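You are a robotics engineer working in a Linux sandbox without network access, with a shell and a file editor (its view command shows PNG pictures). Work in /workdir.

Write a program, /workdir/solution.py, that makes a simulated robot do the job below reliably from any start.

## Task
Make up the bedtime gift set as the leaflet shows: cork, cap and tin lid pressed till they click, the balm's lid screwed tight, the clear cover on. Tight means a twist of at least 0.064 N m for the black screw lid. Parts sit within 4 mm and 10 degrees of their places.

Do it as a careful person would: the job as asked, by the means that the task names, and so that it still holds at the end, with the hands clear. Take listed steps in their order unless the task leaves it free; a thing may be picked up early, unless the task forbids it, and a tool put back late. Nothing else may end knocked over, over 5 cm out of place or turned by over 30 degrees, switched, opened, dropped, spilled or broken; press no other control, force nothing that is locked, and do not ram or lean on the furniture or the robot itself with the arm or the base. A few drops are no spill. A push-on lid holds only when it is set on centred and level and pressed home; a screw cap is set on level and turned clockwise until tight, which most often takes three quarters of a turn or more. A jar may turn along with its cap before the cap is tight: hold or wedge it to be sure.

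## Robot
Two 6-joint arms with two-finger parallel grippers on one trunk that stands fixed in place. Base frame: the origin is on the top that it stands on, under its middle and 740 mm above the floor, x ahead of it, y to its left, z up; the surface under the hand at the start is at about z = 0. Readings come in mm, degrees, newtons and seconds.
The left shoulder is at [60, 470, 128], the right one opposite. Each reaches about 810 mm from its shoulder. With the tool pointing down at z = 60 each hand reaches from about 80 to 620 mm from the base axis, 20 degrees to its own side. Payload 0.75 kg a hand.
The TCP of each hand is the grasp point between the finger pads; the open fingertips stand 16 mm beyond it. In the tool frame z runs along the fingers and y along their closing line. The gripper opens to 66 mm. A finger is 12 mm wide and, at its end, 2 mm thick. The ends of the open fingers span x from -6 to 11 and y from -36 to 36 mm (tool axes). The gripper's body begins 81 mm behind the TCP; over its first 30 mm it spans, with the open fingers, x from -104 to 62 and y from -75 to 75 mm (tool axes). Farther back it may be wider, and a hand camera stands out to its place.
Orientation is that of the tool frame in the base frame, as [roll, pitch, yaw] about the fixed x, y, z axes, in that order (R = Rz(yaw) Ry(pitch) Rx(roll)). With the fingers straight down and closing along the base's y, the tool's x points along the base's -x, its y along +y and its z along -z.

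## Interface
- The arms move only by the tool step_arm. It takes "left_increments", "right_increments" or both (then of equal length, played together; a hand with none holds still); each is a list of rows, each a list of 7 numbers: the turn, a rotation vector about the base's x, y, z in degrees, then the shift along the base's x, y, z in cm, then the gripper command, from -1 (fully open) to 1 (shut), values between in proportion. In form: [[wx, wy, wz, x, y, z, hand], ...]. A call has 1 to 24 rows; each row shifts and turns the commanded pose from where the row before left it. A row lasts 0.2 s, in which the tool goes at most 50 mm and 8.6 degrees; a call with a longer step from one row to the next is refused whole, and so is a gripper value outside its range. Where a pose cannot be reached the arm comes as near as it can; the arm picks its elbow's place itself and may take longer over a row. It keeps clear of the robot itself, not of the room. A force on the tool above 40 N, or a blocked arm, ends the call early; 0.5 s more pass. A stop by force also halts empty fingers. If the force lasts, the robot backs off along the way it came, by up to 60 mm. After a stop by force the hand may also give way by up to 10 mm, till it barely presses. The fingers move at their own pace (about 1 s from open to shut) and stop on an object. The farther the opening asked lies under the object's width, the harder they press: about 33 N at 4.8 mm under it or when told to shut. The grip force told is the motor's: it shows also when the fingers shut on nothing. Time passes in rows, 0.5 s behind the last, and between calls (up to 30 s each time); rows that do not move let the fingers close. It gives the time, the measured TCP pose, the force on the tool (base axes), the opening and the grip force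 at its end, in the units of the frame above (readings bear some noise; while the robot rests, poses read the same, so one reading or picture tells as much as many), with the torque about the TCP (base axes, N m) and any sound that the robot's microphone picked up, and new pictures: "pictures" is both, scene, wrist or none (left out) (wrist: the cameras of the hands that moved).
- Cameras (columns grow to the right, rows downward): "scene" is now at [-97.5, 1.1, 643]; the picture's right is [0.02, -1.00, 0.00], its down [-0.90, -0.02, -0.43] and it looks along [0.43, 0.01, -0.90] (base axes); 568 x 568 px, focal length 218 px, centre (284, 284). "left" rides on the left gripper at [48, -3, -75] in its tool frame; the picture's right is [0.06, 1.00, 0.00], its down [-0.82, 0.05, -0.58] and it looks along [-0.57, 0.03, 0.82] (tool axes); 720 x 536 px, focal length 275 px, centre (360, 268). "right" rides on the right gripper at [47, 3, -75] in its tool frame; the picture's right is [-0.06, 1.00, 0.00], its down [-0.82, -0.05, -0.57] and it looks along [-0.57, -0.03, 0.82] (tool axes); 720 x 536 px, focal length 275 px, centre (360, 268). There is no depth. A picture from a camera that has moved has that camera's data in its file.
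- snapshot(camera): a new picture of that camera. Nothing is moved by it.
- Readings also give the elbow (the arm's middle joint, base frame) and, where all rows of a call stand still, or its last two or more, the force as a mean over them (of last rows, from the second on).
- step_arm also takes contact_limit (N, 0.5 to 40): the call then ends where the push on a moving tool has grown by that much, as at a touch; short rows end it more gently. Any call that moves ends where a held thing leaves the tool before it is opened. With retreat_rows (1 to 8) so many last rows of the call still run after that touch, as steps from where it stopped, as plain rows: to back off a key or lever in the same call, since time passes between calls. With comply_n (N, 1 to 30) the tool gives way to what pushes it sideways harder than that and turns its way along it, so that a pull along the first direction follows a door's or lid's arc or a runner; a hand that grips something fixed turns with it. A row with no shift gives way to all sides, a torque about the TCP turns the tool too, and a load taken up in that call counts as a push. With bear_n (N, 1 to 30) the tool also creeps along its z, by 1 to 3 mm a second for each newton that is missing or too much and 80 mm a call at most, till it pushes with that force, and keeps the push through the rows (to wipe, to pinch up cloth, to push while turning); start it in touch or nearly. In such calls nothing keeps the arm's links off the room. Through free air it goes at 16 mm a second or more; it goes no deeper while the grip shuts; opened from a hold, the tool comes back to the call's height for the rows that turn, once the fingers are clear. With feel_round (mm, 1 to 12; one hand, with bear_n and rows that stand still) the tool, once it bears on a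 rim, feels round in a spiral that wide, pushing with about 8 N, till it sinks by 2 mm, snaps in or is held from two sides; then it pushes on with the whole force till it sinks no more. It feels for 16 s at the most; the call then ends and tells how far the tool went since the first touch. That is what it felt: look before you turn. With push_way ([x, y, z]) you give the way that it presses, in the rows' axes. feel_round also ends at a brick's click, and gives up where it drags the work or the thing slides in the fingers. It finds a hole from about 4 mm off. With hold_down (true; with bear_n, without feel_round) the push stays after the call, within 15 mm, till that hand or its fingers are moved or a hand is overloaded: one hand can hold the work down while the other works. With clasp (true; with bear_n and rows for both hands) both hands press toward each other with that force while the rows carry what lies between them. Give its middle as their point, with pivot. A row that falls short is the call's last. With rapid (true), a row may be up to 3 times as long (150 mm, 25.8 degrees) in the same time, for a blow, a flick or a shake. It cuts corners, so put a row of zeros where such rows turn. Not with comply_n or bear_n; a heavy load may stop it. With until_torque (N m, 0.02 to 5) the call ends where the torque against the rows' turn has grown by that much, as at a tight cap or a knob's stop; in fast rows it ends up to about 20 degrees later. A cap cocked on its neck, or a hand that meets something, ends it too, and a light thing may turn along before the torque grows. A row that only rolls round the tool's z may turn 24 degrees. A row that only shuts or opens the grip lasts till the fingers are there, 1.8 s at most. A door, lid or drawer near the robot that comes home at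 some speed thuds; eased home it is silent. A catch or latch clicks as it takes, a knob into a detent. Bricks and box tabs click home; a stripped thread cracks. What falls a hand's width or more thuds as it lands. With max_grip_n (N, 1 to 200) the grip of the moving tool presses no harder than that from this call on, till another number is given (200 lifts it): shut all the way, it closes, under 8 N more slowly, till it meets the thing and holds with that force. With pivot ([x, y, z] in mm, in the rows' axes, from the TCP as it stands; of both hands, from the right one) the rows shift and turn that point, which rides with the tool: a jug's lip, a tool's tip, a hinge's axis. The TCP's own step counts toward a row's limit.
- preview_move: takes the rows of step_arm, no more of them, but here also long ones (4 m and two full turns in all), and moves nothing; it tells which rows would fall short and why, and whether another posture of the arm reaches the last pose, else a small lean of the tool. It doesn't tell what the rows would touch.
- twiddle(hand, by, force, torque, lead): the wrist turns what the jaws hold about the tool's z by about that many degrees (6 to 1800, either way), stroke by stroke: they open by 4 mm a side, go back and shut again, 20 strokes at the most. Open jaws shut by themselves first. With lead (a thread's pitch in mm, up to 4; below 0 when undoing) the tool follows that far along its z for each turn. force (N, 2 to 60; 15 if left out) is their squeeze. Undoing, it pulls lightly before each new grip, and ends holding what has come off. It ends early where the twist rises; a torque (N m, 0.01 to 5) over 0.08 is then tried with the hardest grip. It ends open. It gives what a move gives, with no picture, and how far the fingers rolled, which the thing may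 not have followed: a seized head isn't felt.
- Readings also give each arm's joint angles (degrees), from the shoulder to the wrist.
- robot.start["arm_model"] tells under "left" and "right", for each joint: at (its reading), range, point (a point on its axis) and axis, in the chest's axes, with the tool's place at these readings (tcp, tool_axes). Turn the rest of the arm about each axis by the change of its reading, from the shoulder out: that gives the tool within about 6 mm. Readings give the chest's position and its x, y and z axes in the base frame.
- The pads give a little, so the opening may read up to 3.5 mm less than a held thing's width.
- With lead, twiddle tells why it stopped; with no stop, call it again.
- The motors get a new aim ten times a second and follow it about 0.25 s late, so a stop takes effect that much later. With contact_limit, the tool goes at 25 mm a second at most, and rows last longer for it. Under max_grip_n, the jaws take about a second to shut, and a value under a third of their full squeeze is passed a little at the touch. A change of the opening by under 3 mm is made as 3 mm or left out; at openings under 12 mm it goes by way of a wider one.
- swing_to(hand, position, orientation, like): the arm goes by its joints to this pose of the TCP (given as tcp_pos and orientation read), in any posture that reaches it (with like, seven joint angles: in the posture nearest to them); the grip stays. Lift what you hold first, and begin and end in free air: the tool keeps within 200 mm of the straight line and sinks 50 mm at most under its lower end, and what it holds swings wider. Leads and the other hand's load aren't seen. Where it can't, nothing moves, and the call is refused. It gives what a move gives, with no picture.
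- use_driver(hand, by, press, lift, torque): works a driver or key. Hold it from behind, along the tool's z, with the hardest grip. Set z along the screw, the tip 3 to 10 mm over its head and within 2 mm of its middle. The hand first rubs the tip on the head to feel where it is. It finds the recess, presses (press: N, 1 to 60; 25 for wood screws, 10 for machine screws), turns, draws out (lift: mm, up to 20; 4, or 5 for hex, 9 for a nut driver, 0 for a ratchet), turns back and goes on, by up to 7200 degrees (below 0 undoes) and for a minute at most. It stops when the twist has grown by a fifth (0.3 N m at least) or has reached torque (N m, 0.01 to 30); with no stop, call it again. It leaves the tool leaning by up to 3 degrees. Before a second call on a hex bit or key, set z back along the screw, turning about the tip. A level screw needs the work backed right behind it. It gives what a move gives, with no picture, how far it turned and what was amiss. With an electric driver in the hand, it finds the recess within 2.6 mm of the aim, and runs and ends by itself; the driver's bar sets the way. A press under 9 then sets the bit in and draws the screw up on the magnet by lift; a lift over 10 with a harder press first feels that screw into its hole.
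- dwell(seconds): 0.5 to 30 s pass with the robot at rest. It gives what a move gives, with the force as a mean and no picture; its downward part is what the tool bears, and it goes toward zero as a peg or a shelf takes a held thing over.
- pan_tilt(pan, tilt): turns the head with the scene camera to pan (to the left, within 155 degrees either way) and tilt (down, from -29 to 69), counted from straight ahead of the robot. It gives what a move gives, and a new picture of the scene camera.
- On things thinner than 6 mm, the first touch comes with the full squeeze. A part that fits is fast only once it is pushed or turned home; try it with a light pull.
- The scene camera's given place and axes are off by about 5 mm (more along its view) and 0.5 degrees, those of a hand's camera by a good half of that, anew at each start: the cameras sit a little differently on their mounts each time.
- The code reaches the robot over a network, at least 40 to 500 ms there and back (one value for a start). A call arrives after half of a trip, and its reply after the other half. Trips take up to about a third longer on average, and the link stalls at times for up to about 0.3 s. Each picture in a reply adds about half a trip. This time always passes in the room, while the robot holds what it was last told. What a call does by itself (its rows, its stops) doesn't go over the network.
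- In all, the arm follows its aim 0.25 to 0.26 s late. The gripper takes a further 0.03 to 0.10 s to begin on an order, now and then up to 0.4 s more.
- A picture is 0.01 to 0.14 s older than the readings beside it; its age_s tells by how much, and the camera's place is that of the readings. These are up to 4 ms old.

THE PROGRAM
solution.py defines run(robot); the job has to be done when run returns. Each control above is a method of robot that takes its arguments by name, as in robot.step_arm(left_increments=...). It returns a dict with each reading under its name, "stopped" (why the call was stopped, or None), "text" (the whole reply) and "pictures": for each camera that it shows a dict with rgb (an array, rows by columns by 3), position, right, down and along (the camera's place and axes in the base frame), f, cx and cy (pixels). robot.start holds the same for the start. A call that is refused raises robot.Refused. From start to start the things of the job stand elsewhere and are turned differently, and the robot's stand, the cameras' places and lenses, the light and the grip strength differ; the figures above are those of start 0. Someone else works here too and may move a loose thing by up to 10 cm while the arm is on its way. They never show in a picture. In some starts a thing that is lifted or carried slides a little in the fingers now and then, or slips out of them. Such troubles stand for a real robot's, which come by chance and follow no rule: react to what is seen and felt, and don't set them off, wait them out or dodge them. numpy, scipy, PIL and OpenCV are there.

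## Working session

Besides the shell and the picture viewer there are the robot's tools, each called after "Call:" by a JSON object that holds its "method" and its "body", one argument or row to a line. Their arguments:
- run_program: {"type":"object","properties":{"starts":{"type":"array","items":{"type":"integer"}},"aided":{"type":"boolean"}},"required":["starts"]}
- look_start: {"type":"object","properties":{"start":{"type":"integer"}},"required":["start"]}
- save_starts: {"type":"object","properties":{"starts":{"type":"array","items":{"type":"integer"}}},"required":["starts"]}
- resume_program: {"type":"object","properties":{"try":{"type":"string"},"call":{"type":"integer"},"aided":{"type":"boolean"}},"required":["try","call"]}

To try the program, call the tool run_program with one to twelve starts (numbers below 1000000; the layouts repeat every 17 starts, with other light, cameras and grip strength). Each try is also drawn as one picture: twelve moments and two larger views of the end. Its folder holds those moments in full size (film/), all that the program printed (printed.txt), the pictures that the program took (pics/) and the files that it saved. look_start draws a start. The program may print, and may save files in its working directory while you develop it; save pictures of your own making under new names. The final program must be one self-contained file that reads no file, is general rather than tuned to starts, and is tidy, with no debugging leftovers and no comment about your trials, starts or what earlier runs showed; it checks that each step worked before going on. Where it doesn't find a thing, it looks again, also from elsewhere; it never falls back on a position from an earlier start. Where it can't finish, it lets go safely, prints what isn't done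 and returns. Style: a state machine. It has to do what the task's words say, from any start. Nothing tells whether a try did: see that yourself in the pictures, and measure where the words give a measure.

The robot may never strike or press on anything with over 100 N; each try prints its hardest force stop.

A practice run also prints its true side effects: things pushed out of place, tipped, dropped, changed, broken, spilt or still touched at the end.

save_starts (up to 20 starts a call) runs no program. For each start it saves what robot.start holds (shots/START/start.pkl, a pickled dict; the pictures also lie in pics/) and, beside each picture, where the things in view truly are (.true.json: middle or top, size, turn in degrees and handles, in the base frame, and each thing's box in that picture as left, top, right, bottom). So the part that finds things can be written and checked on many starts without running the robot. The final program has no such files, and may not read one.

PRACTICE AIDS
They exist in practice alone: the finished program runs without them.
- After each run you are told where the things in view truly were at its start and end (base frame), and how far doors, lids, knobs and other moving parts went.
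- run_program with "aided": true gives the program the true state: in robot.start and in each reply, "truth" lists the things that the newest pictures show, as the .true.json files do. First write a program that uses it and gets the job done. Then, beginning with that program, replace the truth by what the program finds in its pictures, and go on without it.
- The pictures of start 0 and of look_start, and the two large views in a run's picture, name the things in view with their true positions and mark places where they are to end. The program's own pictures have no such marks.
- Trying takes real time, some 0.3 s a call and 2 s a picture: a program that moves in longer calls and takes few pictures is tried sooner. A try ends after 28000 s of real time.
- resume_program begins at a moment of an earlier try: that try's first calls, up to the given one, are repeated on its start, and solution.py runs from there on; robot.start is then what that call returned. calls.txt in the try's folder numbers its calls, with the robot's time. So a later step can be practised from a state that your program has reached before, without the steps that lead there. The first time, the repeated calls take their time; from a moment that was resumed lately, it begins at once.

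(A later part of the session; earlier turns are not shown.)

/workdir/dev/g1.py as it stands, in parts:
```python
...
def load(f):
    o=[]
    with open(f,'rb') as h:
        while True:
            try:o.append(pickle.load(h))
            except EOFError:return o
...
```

```bash
cd /workdir && cat src/g_world.py; cat dev/rp.py dev/c162.py; cat dev/mont.py
```

```text
# ---------------------------------------------------------------- keeping track of the things

FOUND, SURE = 0.5, 0.85  # levels of trust
FLATS = {"packaging board": BOARD_TOP, "goods board": BOARD_TOP, "box": FLOOR, "foam": FOAM_TOP}
BOARDS = ("packaging board", "goods board")


def on_plane(mm, degrees):
    return doubt((mm, mm, 0), (0, 0, degrees))


def covers(part, points, margin=0):
    """Which points lie over or under the part, grown by the margin."""
    local = apply(inv(part.pose()), points)[..., :2]
    if not part.shape.period:
        return np.linalg.norm(local, axis=-1) < part.shape.radius + margin
    return (np.abs(local) < part.shape.corners[:, :2].max(0) + margin).all(-1)


def rides_on(body, other):
    return body.parent is not None and (body.parent is other or rides_on(body.parent, other))


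def weight(match):
    """How far a match counts as a find: less if much of the thing is hidden."""
    return match.merit * min(1, 0.55 + 0.6 * match.seen)


class World:
    def __init__(self, robot):
        self.robot = robot
        self.belief = Belief()
        self.arms = {side: Arm(robot, side, self.belief) for side in ("left", "right")}
        self.head = Camera()
        self.scene(robot.start).balance()
        self.parts = {name: Part(name, SHAPES[name]) for name in TINTS}

    def present(self):
        return [part for part in self.parts.values() if part.trust]

    def boards(self):
        return [self.parts[name] for name in BOARDS if self.parts[name].trust]

    def scene(self, reply):
        picture = reply["pictures"]["scene"]
        self.belief.put(self.head, None, camera_pose(picture), doubt((5, 5, 8), 0.5))
        return View(picture, self.head)

    def blockers(self, view, *left_out):
        eye = view.camera.pose()
        things = [part for part in self.present() if part.name not in BOARDS]
        things += [arm.fingers for arm in self.arms.values()]
        return ([(thing.looks, inv(thing.pose()) @ eye) for thing in things if thing not in left_out]
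                + [(arm.base if arm.camera is view.camera else arm.links, eye) for arm in self.arms.values()])

    def laden(self, part):
        """The part and all that rides on it, and their shape as a whole."""
        group = [part] + [other for other in self.present() if rides_on(other, part)]
        if len(group) == 1:
            return group, part.looks
        shapes = [member.looks.mapped(inv(part.pose()) @ member.pose()) for member in group]
        return group, Shape([solid for shape in shapes for solid in shape.solids],
                            [shape.marks for shape in shapes], 360)

    def match(self, view, part, extra=0):
        pose, covariance = self.belief.guess(part, view.camera)
        group, shape = self.laden(part) if part.name == "box" else ([part], part.looks)
        return view.match(shape, pose, covariance + extra, self.blockers(view, *group))

    def accept(self, view, part, match, slack=0.1):
        unsure = doubt(4, 1.2) if part.name in BOARDS else doubt(slack, slack)  # their twin edges deceive
        temper = np.linalg.inv(np.eye(6) + match.information @ unsure)
        self.belief.observe(part, view.camera, match.pose, temper @ match.information, temper @ match.pull)

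    def fit(self, view, part, *doubts, least=0.45, slack=0.1):
        """Updates the part's pose from the view, allowing for the doubts if that fits better.

        Tells whether the part was there, or None if too little of it is in sight.
        """
        best, extra = self.match(view, part), 0
        for wider in doubts:
            if best.merit < 0.8 and best.seen > 0.2:
                match = self.match(view, part, wider)
                if match.merit * min(1, match.seen / best.seen + 0.1) > best.merit + 0.15:
                    best, extra = match, wider
        good = best.support > least and best.seen > 0.12
        trace_fit(self, view, part, best, extra, good, least)  #D
        if good:
            self.belief.loosen(part, extra)
            self.accept(view, part, best, slack)
            return True
        return False if best.seen > 0.45 else None

    def fit_squash(self, view, part, axes, scale):
        """Finds how much a held part is narrowed and sheared along the y of these axes."""
        def merit(guess):
            part.looks = part.shape.squashed(axes, *guess)
            return self.match(view, part).merit

        best = max((np.array([scale, shear]) for shear in np.linspace(-0.2, 0.2, 9)), key=merit)
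        for step in (0.02, 0.01, 0.005):
            best = max(best + step * np.array([(0, 0), (1, 0), (-1, 0), (0, 1), (0, -1)]), key=merit)
        note("squash", best, "guess", scale)  #D
        part.looks = part.shape.squashed(axes, *best)

    def suppose_cocked(self, view, lid):
        """Lets the lid lie aslant on its neck, if the view bears that out clearly better."""
        level, middle, loose = lid.value, shift(0, 0, lid.shape.height / 2), doubt((3, 3, 5), (8, 8, 0))

        def merit(value):
            lid.value = value
            return weight(self.match(view, lid, loose)) + 0.15 * (value is level)

        if merit(level) < 0.75:
            aslant = [nudge(level @ middle, np.r_[0, 0, 4, axis]) @ inv(middle) for axis in circle(0.5, 0, n=8)]
            lid.value = max([level] + aslant, key=merit)
            self.belief.loosen(lid, loose * (lid.value is not level))
            note("cocked", lid.value is not level)  #D

    def scan(self, view, seek=True):
        """Checks the loose things near the camera, the clearest first, and seeks the doubtful ones."""
        eye = view.camera.pose()[:3, 3]
        near = [part for part in self.present() if not part.parent and part.name != "leaflet"
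                and norm(part.pose()[:3, 3] - eye) < 520]
        for part in near:
            self.belief.loosen(part, on_plane(0.2, 0.1 * bool(part.shape.period)))
        for part in [part for part in near if not self.fit(view, part, least=0.72, slack=0.2)]:
            there = self.fit(view, part, on_plane(5, 4), least=0.4 if part.name == "box" else 0.45, slack=0.3)
            if there is False:
                part.trust = 0.0
            if not there:
                near.remove(part)
        for part in near:
            part.trust += 0.3 * (part.shape.lying is None)  # a fallen part may be taken end for end
        self.search(view, [part for part in self.parts.values()
                           if seek and part.trust < SURE and not part.parent and part.name != "leaflet"])
        return near

    def search(self, view, parts):
        """Seeks the parts all over the view; a better find replaces a doubtful one."""
        for group in ([p for p in parts if p.shape.radius > 50], [p for p in parts if p.shape.radius <= 50]):
            finds = {part: self.best_place(view, part) for part in group}
            while finds:
                part = max(finds, key=lambda p: weight(finds[p][0]))
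                match, place, stance = finds.pop(part)
                if weight(match) > max(FOUND, part.trust):
                    part.shape = part.looks = stance
                    self.stand(part, place)
                    self.accept(view, part, match, 0.3)
                    part.trust = weight(match)
                    for other, (_, spot, _) in finds.items():
                        if spot is not None and norm(spot[:2, 3] - place[:2, 3]) < 40 + part.shape.radius:
                            finds[other] = self.best_place(view, other)

    def best_place(self, view, part):
        """The best match of the part in the view, with its place and its stance.

        A lying shape can borrow the straight edges of other things, so it has to win by a margin.
        """
        finds = [(*self.locate(view, part, stance), stance) for stance in part.stances]
        return max([find for find in finds if weight(find[0]) > FOUND] or finds,
                   key=lambda find: weight(find[0]) - 0.15 * (find[2].lying is not None))

    def locate(self, view, part, stance):
        group, whole = self.laden(part)
        shape, blockers = stance if len(group) == 1 else whole, self.blockers(view, *group)
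        half = 45 if part.name == "leaflet" else shape.period / 2
        yaws = np.arange(-half, half, max(3, 300 / shape.radius)) if half else [0]
        tints = TINTS[part.name] if len(group) == 1 else (("purple", "pink"), 0.15)
        if shape.lying is not None:
            tints = tints[0][:1], 0.5
        spread_of = np.sqrt(self.belief.guess(view.camera, None)[1].diagonal())
        tilt = 0.3 + np.degrees(spread_of[3:].max())
        level = doubt((30, 30, 0.5 + spread_of[:3].max()), (tilt, tilt, 20))
        base, best, place = inv(view.camera.pose()), Match(None), None
        for pose in view.sweep(shape, tints, self.spots(view, group), yaws, blockers):
            loose = view.narrowed(shape, base @ pose, level + self.askew(part, shape, pose), 2.5)
            match = view.match(shape, base @ pose, loose, blockers)
            if match.seen > 0.35 and weight(match) > weight(best):
                best, place = match, pose
        trace_search(self, view, part, best)  #D
        return best, place

    def spots(self, view, group):
        """The free places in view where the group's first part could stand."""
        size = group[0].shape.radius
        others = [other for other in self.present() if other not in group]
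        flats = [other for other in others if other.name in FLATS and group[0].name not in BOARDS
                 and other.shape.radius > size]
        levels = [0] + [flat.pose()[2, 3] + FLATS[flat.name] for flat in flats]
        found = []
        for level in {round(level) for level in levels}:
            spots = view.floor(level, 3 if size < 50 else 4)
            under = np.array([np.ones(len(spots))] + [covers(flat, spots) for flat in flats])
            found.append(spots[np.round((under.T * levels).max(1)) == level])
        spots = np.vstack(found)
        spots = spots[(np.abs(spots[:, :2] - (350, 0)) < (350 if size > 200 else 280, 600)).all(1)]
        if self.parts["box"] in flats:  # its walls look like the sides of a purple thing
            spots = spots[covers(self.parts["box"], spots, -28) | ~covers(self.parts["box"], spots, 9)]
        if self.parts["foam"] in flats:  # an empty hole looks like a dark lid
            for hole in apply(self.parts["foam"].pose(), np.array([(*hole, 0) for hole in HOLES.values()])):
                spots = spots[np.linalg.norm((spots - hole)[:, :2], axis=1) > 14]
        for other in others:
            if other not in flats and (group[0].name in BOARDS) <= (other.name in BOARDS):
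                spots = spots[~covers(other, spots)]
        return spots

    def stand(self, part, pose):
        """Sets the part down; a round one is taken to face the near edge of the board under it."""
        for board in self.boards():
            if not part.shape.period and covers(board, pose[:3, 3], 40):
                pose = upright(*pose[:3, 3], wrap(yaw_of(board.pose()), 90))
        level = doubt((30, 30, 0.4), (0.1, 0.1, 20 * bool(part.shape.period)))
        self.belief.put(part, None, pose, level + self.askew(part, part.shape, pose))

    def askew(self, part, shape, pose):
        """The added doubt of a fallen part's pose, if it lies across the edge of another thing."""
        under = (covers(other, apply(pose, shape.corners)) for other in self.present() if other is not part)
        across = shape.lying is not None and any(0 < points.mean() < 1 for points in under)
        return doubt((0, 0, 4), (0, 7, 0)) * across

    def free_spots(self, terrain, radius):
        """Level places of that radius on the table or on a board, with room round them."""
        for x, y in np.mgrid[155:471:30, -450:451:30].reshape(2, -1).T:
            ring = circle(radius, 0, x, y, n=12)
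            level = BOARD_TOP * any(covers(board, ring).all() for board in self.boards())
            cramped = any(norm(arm.chain.shoulder[:2] - (x, y)) < 190 for arm in self.arms.values())
            if not cramped and terrain.headroom(np.vstack([ring, (x, y, 0)]), 12) + level >= 0:
                yield np.array([x, y, level])

    def terrain(self, *left_out):
        solids = [apply(part.pose(), solid.corners) for part in self.parts.values()
                  if part.value is not None and part not in left_out for solid in part.shape.bulk]
        return Terrain(solids + [solid.corners for arm in self.arms.values() for solid in arm.base.solids])


class Terrain:
    """The height of whatever stands on the table, on a grid."""

    CELL, CORNER = 2.0, np.array([-200.0, -800.0])

    def __init__(self, solids):
        self.maps = {0: np.zeros((800, 550), np.float32)}
        for corners in sorted(solids, key=lambda c: c[:, 2].max()):
            outline = cv2.convexHull(np.int32((corners[:, :2] - self.CORNER) / self.CELL * 16))
            cv2.fillConvexPoly(self.maps[0], outline, float(corners[:, 2].max()), shift=4)

    def headroom(self, points, margin):
        """How far the points stay above everything within that margin of them."""
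        if margin not in self.maps:
            cells = 2 * round(margin / self.CELL) + 1
            disc = cv2.getStructuringElement(cv2.MORPH_ELLIPSE, (cells, cells))
            self.maps[margin] = cv2.dilate(self.maps[0], disc)
        x, y = np.clip(np.round((points[:, :2] - self.CORNER) / self.CELL), 0, (549, 799)).astype(int).T
        return (points[:, 2] - self.maps[margin][y, x]).min()

    def room(self, points):
        """The widest of a few margins that the points keep; 0 if they keep none."""
        return max([0] + [m for m in (2, 4, 8, 12) if self.headroom(points, m) > min(m, 2)])


def between(a, b, count):
    return np.linspace(np.array(a, float), np.array(b, float), count)


@lru_cache(maxsize=None)
def hand_points(opening):
    """Points on the underside of a hand, in the tool frame."""
    rails = [between(a, b, 12) for a, b in (
        ((7, 0, 17), (19, 6, -45)), ((7, 2.3, 17), (19, 29, -45)),
        ((-2, 0, 17), (-25, 6, -45)), ((-2, 2.3, 17), (-25, 29, -45)))]
    finger = np.vstack(rails + [[(x, y, -55) for x in (-25, 0, 22) for y in (15, 30, 40)]])
    finger = finger + (0, opening / 2, 0)
    body = [(x, y, -81) for x in np.linspace(-104, 62, 12) for y in np.linspace(-75, 75, 11)]
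    camera = [(x, y, -70) for x in (37, 57) for y in (-12, 12)]
    wrist = [circle(r, z, n=12) for r, z in ((65, -125), (55, -170), (55, -215))]
    return np.vstack([finger, finger * (1, -1, 1), body, camera, *wrist])
"""replays the pictures of a tidy (untraced) run: rp.Pics(run,start)"""
exec(open('/workdir/dev/off.py').read())
import os
note=trace_fit=trace_search=trace_state=lambda *a:None
def deg6(d): return np.r_[d[:3],np.degrees(d[3:])]
def pic(f):
    p=json.load(open(f[:-3]+'json')); p['rgb']=cast(cv2.imread(f)[...,::-1].copy()); return p
CAST=np.array(eval(os.environ.get('CAST','1,1,1')))
def cast(im): return np.uint8(np.clip(im*CAST,0,255))
class Rb:
    class Refused(Exception): pass
    def __init__(s,start):
        s.start=pickle.load(open(f'/workdir/shots/{start}/start.pkl','rb'))
        for p in s.start['pictures'].values(): p['rgb']=cast(p['rgb'])
def pose_arm(job,side,p,width=66.):
    rb=job.robot; arm=job.world.arms[side]; st=rb.start
    T0=frame(Rotation.from_euler('xyz',st[side+'_orientation'],degrees=True).as_matrix(),st[side+'_tcp_pos'])
    T=camera_pose(p)@inv(inv(T0)@camera_pose(st['pictures'][side]))
    q=wrap(arm.chain.inverse(T,arm.posture(T)),2*np.pi)
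    r=dict(st); r['pictures']={side:p}; r[side+'_tcp_pos']=T[:3,3]; r[side+'_orientation']=Rotation.from_matrix(T[:3,:3]).as_euler('xyz',degrees=True)
    a=np.zeros(7); a[JOINTS]=np.degrees(q); r[side+'_joint angles']=a; r[side+'_grip_width']=width
    arm.read(r); return arm
def survey(run,start,upto=999,after=None):
    rb=Rb(start); job=Job(rb); w=job.world
    for arm in w.arms.values(): w.fit(arm.view(),arm.fingers,least=.7)
    job.glance(rb.start,'box',*BOARDS)
    for arm in w.arms.values(): w.scan(arm.view(),seek=False)
    for f in sorted(glob.glob(f'/workdir/runs/{run}/pics/*.png')):
        n,side=os.path.basename(f)[:-4].split('_'); n=int(n)
        if n==0 or n>upto: continue
        p=pic(f)
        if side=='scene':
            for arm in w.arms.values(): arm.links=Shape([arm.base.solids[0]])
        if side=='scene': job.glance({'pictures':{'scene':p}},'leaflet','box',*BOARDS); continue
        arm=pose_arm(job,side,p); v=arm.view(); w.fit(v,arm.fingers,least=.7); w.scan(v)
        if after: after(n,job,v)
    return job
tilt_of=lambda T:np.degrees(np.arccos(np.clip(T[2,2],-1,1)))
exec(open('/workdir/dev/rp.py').read())
run=sys.argv[1]
for s in map(int,sys.argv[2:]):
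    fs=sorted(glob.glob(f'/workdir/runs/{run}_start{s}/pics/*_left.png'))
    P=[(int(os.path.basename(f)[:3]),f,json.load(open(f[:-3]+'json'))['position']) for f in fs]
    k=next(i for i,p in enumerate(P) if i and p[2][2]<200)
    job=survey(f'{run}_start{s}',s,P[k][0]-1); w=job.world; foam=w.parts['foam']
    def tf(world,view,part,m,extra,good,least):
        if part is foam: print('%d %s s%.2f m%.2f v%.2f %s'%(n,'ok' if good else 'NO',m.support,m.merit,m.seen,'wide' if np.any(extra) else ''),end=' | ')
    trace_fit=tf; print(s,end=': ')
    for i,(n,f,_) in enumerate(P[k:k+3]):
        arm=pose_arm(job,'left',pic(f),41.7); v=arm.view()
        if i==0: w.scan(v)
        else: w.fit(v,foam,on_plane(3,3),least=.36)
    trace_fit=lambda *a:None; print(flush=True)
import sys,numpy as np
from PIL import Image,ImageDraw
# usage: mont.py out cols crop(l,t,r,b|-) scale gamma files...
out,cols,crop,sc,gam=sys.argv[1:6]; cols=int(cols); sc=float(sc); gam=float(gam)
ims=[]
for f in sys.argv[6:]:
    im=Image.open(f).convert('RGB')
    if crop!='-': im=im.crop(tuple(map(int,crop.split(','))))
    im=im.resize((int(im.width*sc),int(im.height*sc)),Image.LANCZOS)
    if gam!=1: im=Image.fromarray((255*(np.array(im)/255.)**gam).astype(np.uint8))
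    ImageDraw.Draw(im).text((3,3),f.split('/')[-1],fill=(0,255,255))
    ims.append(im)
w=max(i.width for i in ims);h=max(i.height for i in ims)
W=Image.new('RGB',(w*cols,h*((len(ims)+cols-1)//cols)))
for i,im in enumerate(ims): W.paste(im,((i%cols)*w,(i//cols)*h))
W.save(out)
```

```bash
cd /workdir && ls runs/043_start177/pics/*.png | wc -l && python3 - <<'E'
import glob,json,os
for f in sorted(glob.glob('/workdir/runs/043_start177/pics/*.json')):
    p=json.load(open(f))
    if 'position' in p: print(os.path.basename(f)[:-5],[round(x) for x in p['position']],end='; ')
E
echo; cd runs/043_start177/pics; python3 /workdir/dev/mont.py /workdir/tmp/m.png 3 - 0.85 0.8 024_left.png 027_left.png 031_left.png 033_left.png 036_left.png 040_left.png
```

```text
85
000_left [306, 34, 292]; 000_right [270, -269, 375]; 000_scene [-87, -4, 654]; 006_scene [-92, 0, 649]; 007_right [225, -391, 375]; 008_right [333, -387, 370]; 010_right [239, -97, 244]; 014_left [206, 295, 362]; 015_left [314, 289, 368]; 017_left [236, 2, 229]; 020_right [374, -314, 314]; 021_right [249, -316, 316]; 024_left [178, 281, 164]; 026_left [180, 283, 130]; 027_left [182, 285, 102]; 031_left [181, 285, 129]; 033_left [223, -38, 143]; 036_left [221, -36, 118]; 039_left [226, -34, 96]; 040_left [227, -35, 96]; 043_left [223, -40, 115]; 044_left [222, -40, 115]; 048_left [226, -39, 97]; 050_left [224, -38, 158]; 053_left [222, -39, 160]; 055_left [221, -35, 113]; 056_left [221, -37, 114]; 063_left [226, -39, 96]; 064_left [227, -37, 95]; 067_left [221, -36, 112]; 069_left [227, -36, 95]; 071_left [227, -37, 95]; 073_left [231, -44, 108]; 074_left [230, -44, 106]; 078_left [236, -45, 96]; 079_left [234, -47, 96]; 082_left [228, -50, 144]; 085_left [232, -47, 130]; 092_left [236, -39, 99]; 093_left [235, -40, 100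]; 096_left [226, -48, 104]; 097_left [228, -46, 106]; 100_left [234, -44, 101]; 102_left [233, -42, 101]; 108_left [216, 99, 282]; 111_left [214, 99, 275]; 112_left [146, 107, 280]; 114_left [278, 102, 282]; 115_left [211, 108, 294]; 117_left [144, 113, 301]; 118_left [276, 106, 300]; 121_right [168, -98, 315]; 122_right [320, -94, 316]; 125_left [179, 303, 314]; 126_left [334, 289, 310]; 129_right [211, -382, 315]; 130_right [355, -384, 314]; 132_left [242, 434, 317]; 133_left [356, 444, 312]; 135_left [176, 186, 313]; 136_left [366, 171, 305]; 138_right [178, -198, 314]; 140_right [364, -190, 311]; 141_right [232, -438, 315]; 142_right [348, -452, 314]; 147_left [210, 110, 309]; 148_left [148, 117, 311]; 149_left [277, 109, 308]; 150_left [211, 114, 311]; 152_left [147, 117, 312]; 153_left [278, 110, 308]; 154_left [139, 89, 311]; 156_left [289, 83, 307]; 157_left [197, 341, 320]; 158_left [352, 330, 313]; 161_right [214, -383, 315]; 162_right [356, -384, 313]; 164_left [240, 434, 316]; 165_left [354, 444, 312]; 166_left [173, 189, 313]; 167_left [365, 174, 307]; 170_right [178, -196, 314]; 171_right [364, -186, 313]; 172_right [232, -438, 316]; 173_right [348, -450, 313]; 
```

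```bash
cd /workdir && cat src/h_plan.py
```

```text
# ---------------------------------------------------------------- choosing grips and ways

PAD = 2.3  # the middle of the finger pads, along the tool's x
TRUNK = 75  # how far a leaning hand keeps from the robot's middle
ALL_ROUND = range(-180, 180, 15)
SQUARE = (0, 90, 180, -90)


class Fit:
    """Where a part belongs, and how it is held on its way there.

    It ends at place on its host, which it first meets entry mm above that. The fingers close on
    the point, depth mm beyond the TCP, with at most force newtons; widths gives the part's width for
    each yaw that the hand may have. closure names the state that makes a lid fast. way lists heights
    over the place, each with the part's shift along its x and its tilt about its y there.
    """

    def __init__(self, host, place, entry, point, widths, depth=10.0, force=HARDEST, closure=None,
                 way=((0, 0, 0),)):
        self.host, self.place, self.entry = host, shift(*place), entry
        self.point, self.depth, self.force = point, depth, force
        self.widths = widths if isinstance(widths, dict) else dict.fromkeys(ALL_ROUND, widths)
        self.soft, self.closure, self.way = force < HARDEST, closure, np.array(way)

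    def sidestep(self, height):
        aside, tilt = (np.interp(height, self.way[:, 0], column) for column in self.way.T[1:])
        return shift(aside, 0, 0) @ turn("y", tilt)


def in_foam(name, height, widths):
    return Fit("foam", (*HOLES[name], 0), FOAM_TOP, (0, 0, height), widths)


def on_top(host, place, entry, height, width, closure="press", **options):
    return Fit(host, (0, 0, place), entry, (0, 0, height), width, 12.5, closure=closure, **options)


# The leaflet's steps, in their order.
FITS = {
    # Its near edge goes in first and is drawn against the wall, which squares it.
    "foam": Fit("box", (0, 0, FLOOR), BOX_TOP - FLOOR + 9, (32.5, 31.5, 10.5), {2.5: 24.7, -177.5: 24.7},
                force=12, way=((0, -3, 0), (15, -4, -3), (27, -3, -8), (30, 4, -8))),
    "salts jar": in_foam("salts jar", 36, 42),
    "mist bottle": in_foam("mist bottle", 48, 32),
    "candle tin": in_foam("candle tin", 32, 50),
    "tin lid": on_top("candle tin", 40, 8, 7.5, 52),
    "spray cap": on_top("mist bottle", 70, 12.3, 13, 25),
    "cork": on_top("salts jar", 56.7, 7.3, 14, 35, force=11),
    "balm jar": in_foam("balm jar", 31, dict.fromkeys(SQUARE, 36)),
    "tea caddy": in_foam("tea caddy", 42, {0: 28, 180: 28, 90: 40, -90: 40}),
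    "screw lid": on_top("balm jar", 37.2, 7.3, 7.5, 34, "screw"),
    "green roll-on": in_foam("green roll-on", 52, 21.5),
    "purple roll-on": in_foam("purple roll-on", 52, 21.5),
    "cover": Fit("box", (0, 0, FLOOR), BOX_TOP - FLOOR, (0, 0, 110.5), {90: 20, -90: 20}),
}


def raised(pose, height):
    return shift(0, 0, height) @ pose


def underside(shape):
    """Points that stand for the shape when it is carried over other things."""
    low, high = shape.corners.min(0), shape.corners.max(0)
    if shape.radius < 40:
        return shape.corners
    return np.array([(x, y, 0) for x in np.linspace(low[0], high[0], 9)
                     for y in np.linspace(low[1], high[1], 13)])


class Plan:
    """How a part is taken.

    hold is the hand's pose on the part, with the fingers closing on the point. spin is the part's yaw
    in its place. A part that is in the way or has fallen over is taken to the spot instead; stood tells
    that it is set back on its foot there.
    """

    def __init__(self, arm, part, hold, point, width, spin=0.0, spot=None, stood=False):
        self.arm, self.part, self.hold, self.point, self.width = arm, part, hold, point, width
        self.spin, self.spot, self.stood = spin, spot, stood
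        self.opening = opening_for(width)


def opening_for(width):
    return min(width + 17, WIDEST)


def tried(shunned, arm, hold):
    """How often about this hold has gone wrong."""
    return sum(plan.arm is arm and norm(motion(hold, plan.hold)[3:]) < 0.3 for plan in shunned)


def plan_transfer(world, arm, part, shunned, spot=None):
    """This arm's best way to bring the part to its place, or to the spot; None if there is none."""
    fit = FITS[part.name]
    terrain = world.terrain(part)
    seat = world.parts[fit.host].pose() @ fit.place if spot is None else spot
    turning = fit.closure == "screw"
    options = []
    for yaw, width in fit.widths.items():
        for lean in (0,) if turning else (0, 7, 14, 21, 28, 35, -7, -14, -21, -28):
            hold = (upright(*fit.point, yaw) @ turn("y", -lean) @ DOWN
                    @ shift(0 if turning else -PAD, 0, -fit.depth))
            pick = part.pose() @ hold
            at_pick = terrain.room(apply(pick, hand_points(opening_for(width))))
            if not at_pick or arm.chain.stretch(raised(pick, 90)) > 0.985:
                continue
            failures = tried(shunned, arm, hold)
            slant = max(abs(lean), np.degrees(np.arccos(min(1, -pick[2, 2]))))
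            for spin in wrap(np.arange(0, 360, part.shape.period or 15)) if spot is None else (0,):
                place = seat @ turn("z", spin) @ hold
                stretch = arm.chain.stretch(raised(place, min(fit.entry, 28) + 40))
                at_place = stretch < 0.985 and terrain.room(apply(place, hand_points(width + 8)))
                if at_place:
                    label_astray = (fit.host == "foam") * (5 * (spin != 0) + abs(spin) / 45)
                    cost = (slant / 7 + 12 / at_pick + 12 / at_place + 60 * max(0, stretch - 0.94)
                            + 0.7 * (awkward(arm, pick) + awkward(arm, place)) + label_astray + 3 * failures)
                    options.append((cost, pick, place, Plan(arm, part, hold, fit.point, width, spin, spot)))
    for _, pick, place, plan in sorted(options, key=lambda option: option[0])[:80]:
        if all(arm.solve(pose, margin=10) is not None for pose in (pick, place)):
            note("plan", arm.side, part.name, "cost", _, "yaw", yaw_of(pick @ DOWN), yaw_of(place @ DOWN), "lean", tilt_of(pick @ DOWN), "spin", plan.spin, "stretch", arm.chain.stretch(place))  #D
            return plan
    return None


def plan_clearing(world, arm, crowded, shunned):
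    """A way to set one of the crowded part's neighbours farther off; None if there is none."""
    def apart(position):
        return norm(position[:2] - crowded.pose()[:2, 3])

    near = [part for part in world.present() if part.name in FITS and part is not crowded and not part.parent
            and part.shape.lying is None and part.shape.radius < 50 and apart(part.pose()[:, 3]) < 115]
    for part in sorted(near, key=lambda p: apart(p.pose()[:, 3]) - p.shape.height / 2):
        spots = [spot for spot in world.free_spots(world.terrain(part), 40) if apart(spot) > 140]
        for spot in sorted(spots, key=lambda at: norm(at - part.pose()[:3, 3]))[:9:2]:
            plan = plan_transfer(world, arm, part, shunned, upright(*spot, yaw_of(part.pose())))
            if plan:
                return plan
    return None


def plan_righting(world, arm, part, shunned):
    """A way to take a fallen part aslant and stand it on a free spot; None if there is none.

    If the hand cannot lean far enough where the part lies, the plan first lays it where the hand can:
    taken by its sides wherever they are free, or else by its ends.
    """
    terrain, lying = world.terrain(part), part.shape.lying
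    neck, (length, width, _) = apply(lying, FITS[part.name].point), np.ptp(part.shape.corners, axis=0)
    spots = sorted(world.free_spots(terrain, part.shape.radius), key=lambda at: norm(at - arm.chain.shoulder))
    spots = [upright(*spot, facing) for spot in spots[:48:2] for facing in range(0, 360, 30)]

    def hold_at(point, yaw, lean):
        return upright(*point, yaw) @ turn("y", lean) @ DOWN @ shift(-PAD, 0, -12)

    def strain(pose, across):
        """Grows with a tight place and a twisted wrist; infinite where the hand cannot go."""
        points = apply(pose, hand_points(opening_for(across)))
        room = terrain.room(points) * (np.linalg.norm(points[:, :2], axis=1).min() > TRUNK)
        q = arm.solve(pose, margin=10) if room and arm.chain.stretch(raised(pose, 120)) < 0.985 else None
        if q is None or q[4] < 0.35 or abs(q[3]) > 1.1:
            return np.inf
        return 12 / room + 3 * abs(q[3]) + abs(q[ROLL]) / 3

    def best(point, across, holds, stood):
        options = []
        for hold in (hold_at(point, yaw, lean) for yaw, lean in holds):
            at_pick = strain(part.pose() @ hold, across) + 3 * tried(shunned, arm, hold)
            for spot in spots if at_pick < np.inf else ():
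                cost = at_pick + strain(spot @ inv(lying) @ hold if stood else spot @ hold, across)
                options.append((cost, Plan(arm, part, hold, point, across, spot=spot, stood=stood)))
        cost, plan = min(options, key=lambda option: option[0], default=(np.inf, None))
        if cost < np.inf: note("righting", arm.side, stood, cost, point, across, deg6(gap(plan.spot, np.eye(4))), tilt_of(plan.hold @ DOWN), np.degrees(arm.solve(part.pose() @ plan.hold)), np.degrees(arm.solve(plan.spot @ (inv(lying) if stood else np.eye(4)) @ plan.hold)))  #D
        return plan if cost < np.inf else None

    plan = best(neck, width, [(yaw, sign * lean) for yaw, sign in ((0, 1), (180, -1)) for lean in (30, 38, 46)], True)
    if not plan:
        ease = [strain(spot @ hold_at(neck, 180, -38), width) for spot in spots]
        spots = [spot for spot, cost in zip(spots, ease) if cost < max(4, min(ease) + 1)]
    grips = [(x, width, (0, 180)) for x in (neck[0], 0, -neck[0])] + [(0, length, (90, -90))]
    for x, across, yaws in grips:
        if not plan and across < WIDEST - 5:
            plan = best((x, 0, neck[2]), across, [(yaw, lean) for yaw in yaws for lean in range(-45, 46, 15)], False)
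    return plan


def awkward(arm, pose):
    """0 with the hand's camera on the side of the shoulder, 2 with it on the far side."""
    out = pose[:2, 3] - arm.chain.shoulder[:2]
    return 1 + pose[:2, 0] @ out / norm(out) / max(norm(pose[:2, 0]), 0.3)


def overlook(arm, spot, height):
    """A pose from which the hand's camera sees that spot."""
    x, y = out = np.asarray(spot[:2]) - arm.chain.shoulder[:2]
    at = arm.chain.shoulder[:2] + out * np.clip(norm(out), 230, 540) / norm(out)
    return within_reach(arm, upright(*at, height, np.degrees(np.arctan2(y, x))) @ DOWN)


def within_reach(arm, pose):
    """The pose, with the fingers leaning outward if the arm is too short otherwise."""
    out = np.r_[pose[:2, 3] - arm.chain.shoulder[:2], 0]
    lean = np.r_[0, 0, 0, np.cross(out, (0, 0, 1)) / norm(out) * np.radians(2)]
    for _ in range(25):
        if arm.chain.stretch(pose) < 0.988:
            break
        pose = nudge(pose, lean)
    return pose


def route(world, arm, goal):
    """Poses that lead up, over everything in the way and down to the goal."""
    start, end = arm.pose(), arm.solve(goal)
    if end is None:
        raise Trouble(f"the {arm.side} arm cannot reach where it has to go")
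    first, last = (q + arm.joints.error_at(q) for q in (arm.q, end))
    way = gap(goal, start)
    turned = max(norm(way[3:]), abs((last - first)[[0, 5]] @ (1, -1)) if abs(last[5] - first[5]) > 2 else 0)
    count = int(max(norm(way[:2]) / 36, np.degrees(turned) / 7)) + 1
    shares = np.array([0] + eased(count))
    poses = [frame(arm.chain.forward(first + (last - first) * s)[0][:3, :3], start[:3, 3] + way[:3] * s)
             for s in shares]
    points = hand_points(round(max(arm.width, arm.opening)))
    if arm.load:
        points = np.vstack([points, apply(arm.load.value, underside(arm.load.shape))])
    terrain = world.terrain(arm.load)
    needed = np.array([p[2, 3] + max(0, 16 - terrain.headroom(apply(p, points), 18)) for p in poses])
    heights = np.minimum(np.maximum.accumulate(needed), np.maximum.accumulate(needed[::-1])[::-1])
    padded = np.pad(heights, 1, mode="edge")
    heights = np.maximum(heights, np.maximum(padded[:-2], padded[2:]) - 12)
    heights = np.max(heights[:, None] - 30 * np.abs(np.subtract.outer(*[np.arange(len(poses))] * 2)), axis=0)
    over = [within_reach(arm, raised(p, h - p[2, 3])) for p, h in zip(poses, heights)]
    up = arm.line(start, over[0], 22) if heights[0] > start[2, 3] + 2 else []
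    down = arm.line(over[-1], goal, 22) if heights[-1] > goal[2, 3] + 2 else [goal]
    return up + over[1:] + down
```

View /workdir/tmp/m.png

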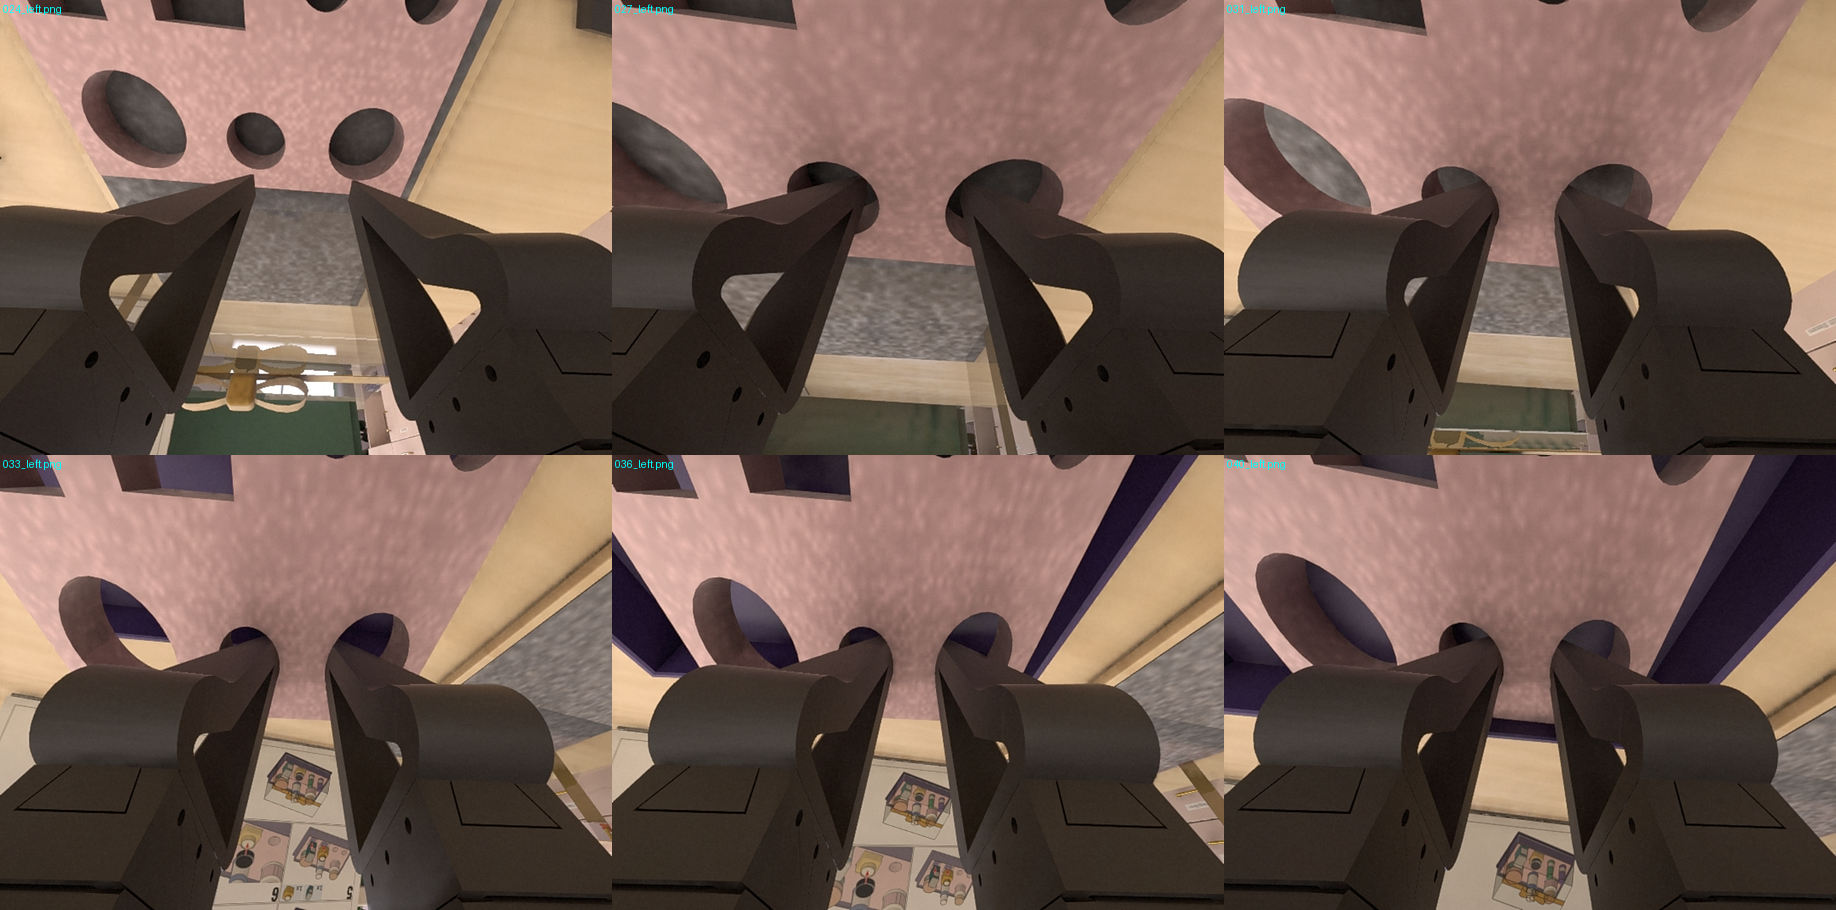

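```bash
cd /workdir/runs/043_start177/pics; python3 /workdir/dev/mont.py /workdir/tmp/m.png 4 - 0.65 0.7 039_left.png 043_left.png 048_left.png 050_left.png 053_left.png 056_left.png 064_left.png 071_left.png 074_left.png 079_left.png 082_left.png 085_left.png 093_left.png 097_left.png 102_left.png 108_left.png; sed -n 25,115p ../calls.txt | cut -c1-200
```

```text
25 123.5 s step_arm
26 128.2 s step_arm
27 131.9 s step_arm
28 134.7 s step_arm
29 139.2 s step_arm
30 141.6 s step_arm
31 145.5 s step_arm
32 149.6 s step_arm
33 152.0 s step_arm
34 155.7 s step_arm
35 156.9 s step_arm
36 159.4 s step_arm
37 160.6 s swing_to
38 160.9 s snapshot
39 164.8 s step_arm
40 167.1 s step_arm
41 170.2 s step_arm
42 173.4 s step_arm
43 175.8 s step_arm
44 177.8 s step_arm
45 179.6 s step_arm
46 183.5 s step_arm
47 187.0 s step_arm
48 191.2 s step_arm
49 194.2 s step_arm
50 197.9 s step_arm
51 201.8 s step_arm
52 205.2 s step_arm
53 209.5 s step_arm
54 211.9 s step_arm
55 215.2 s step_arm
56 220.1 s step_arm
57 222.5 s step_arm
58 226.4 s step_arm
59 230.4 s step_arm
60 235.8 s step_arm
61 240.7 s step_arm
62 246.3 s step_arm
63 250.2 s step_arm
64 255.0 s step_arm
65 258.0 s step_arm
66 259.7 s step_arm
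67 262.1 s step_arm
68 265.3 s step_arm
69 269.4 s step_arm
70 273.1 s step_arm
71 278.1 s step_arm
72 281.2 s step_arm
73 285.6 s step_arm
74 289.4 s step_arm
75 291.4 s step_arm
76 295.6 s step_arm
77 299.4 s step_arm
78 300.6 s step_arm
79 303.0 s step_arm
80 304.4 s step_arm
81 306.0 s step_arm
82 307.8 s step_arm
83 312.5 s step_arm
84 313.8 s swing_to
85 314.1 s snapshot
86 329.3 s step_arm
87 340.5 s step_arm
88 350.4 s step_arm
89 360.2 s step_arm
90 370.4 s step_arm
91 383.4 s step_arm
92 387.1 s step_arm
93 403.3 s step_arm
94 414.0 s step_arm
95 416.7 s step_arm
96 425.8 s step_arm
97 435.3 s step_arm
98 437.3 s step_arm
99 442.8 s step_arm
100 445.7 s step_arm
101 447.6 s step_arm
102 452.1 s step_arm
103 456.2 s step_arm
104 465.8 s step_arm
105 474.9 s step_arm
106 478.0 s step_arm
107 492.9 s step_arm
108 502.3 s step_arm
109 505.5 s step_arm
110 507.4 s step_arm
111 508.8 s step_arm
112 510.9 s step_arm
113 514.4 s step_arm
114 522.8 s step_arm
115 531.8 s step_arm
```

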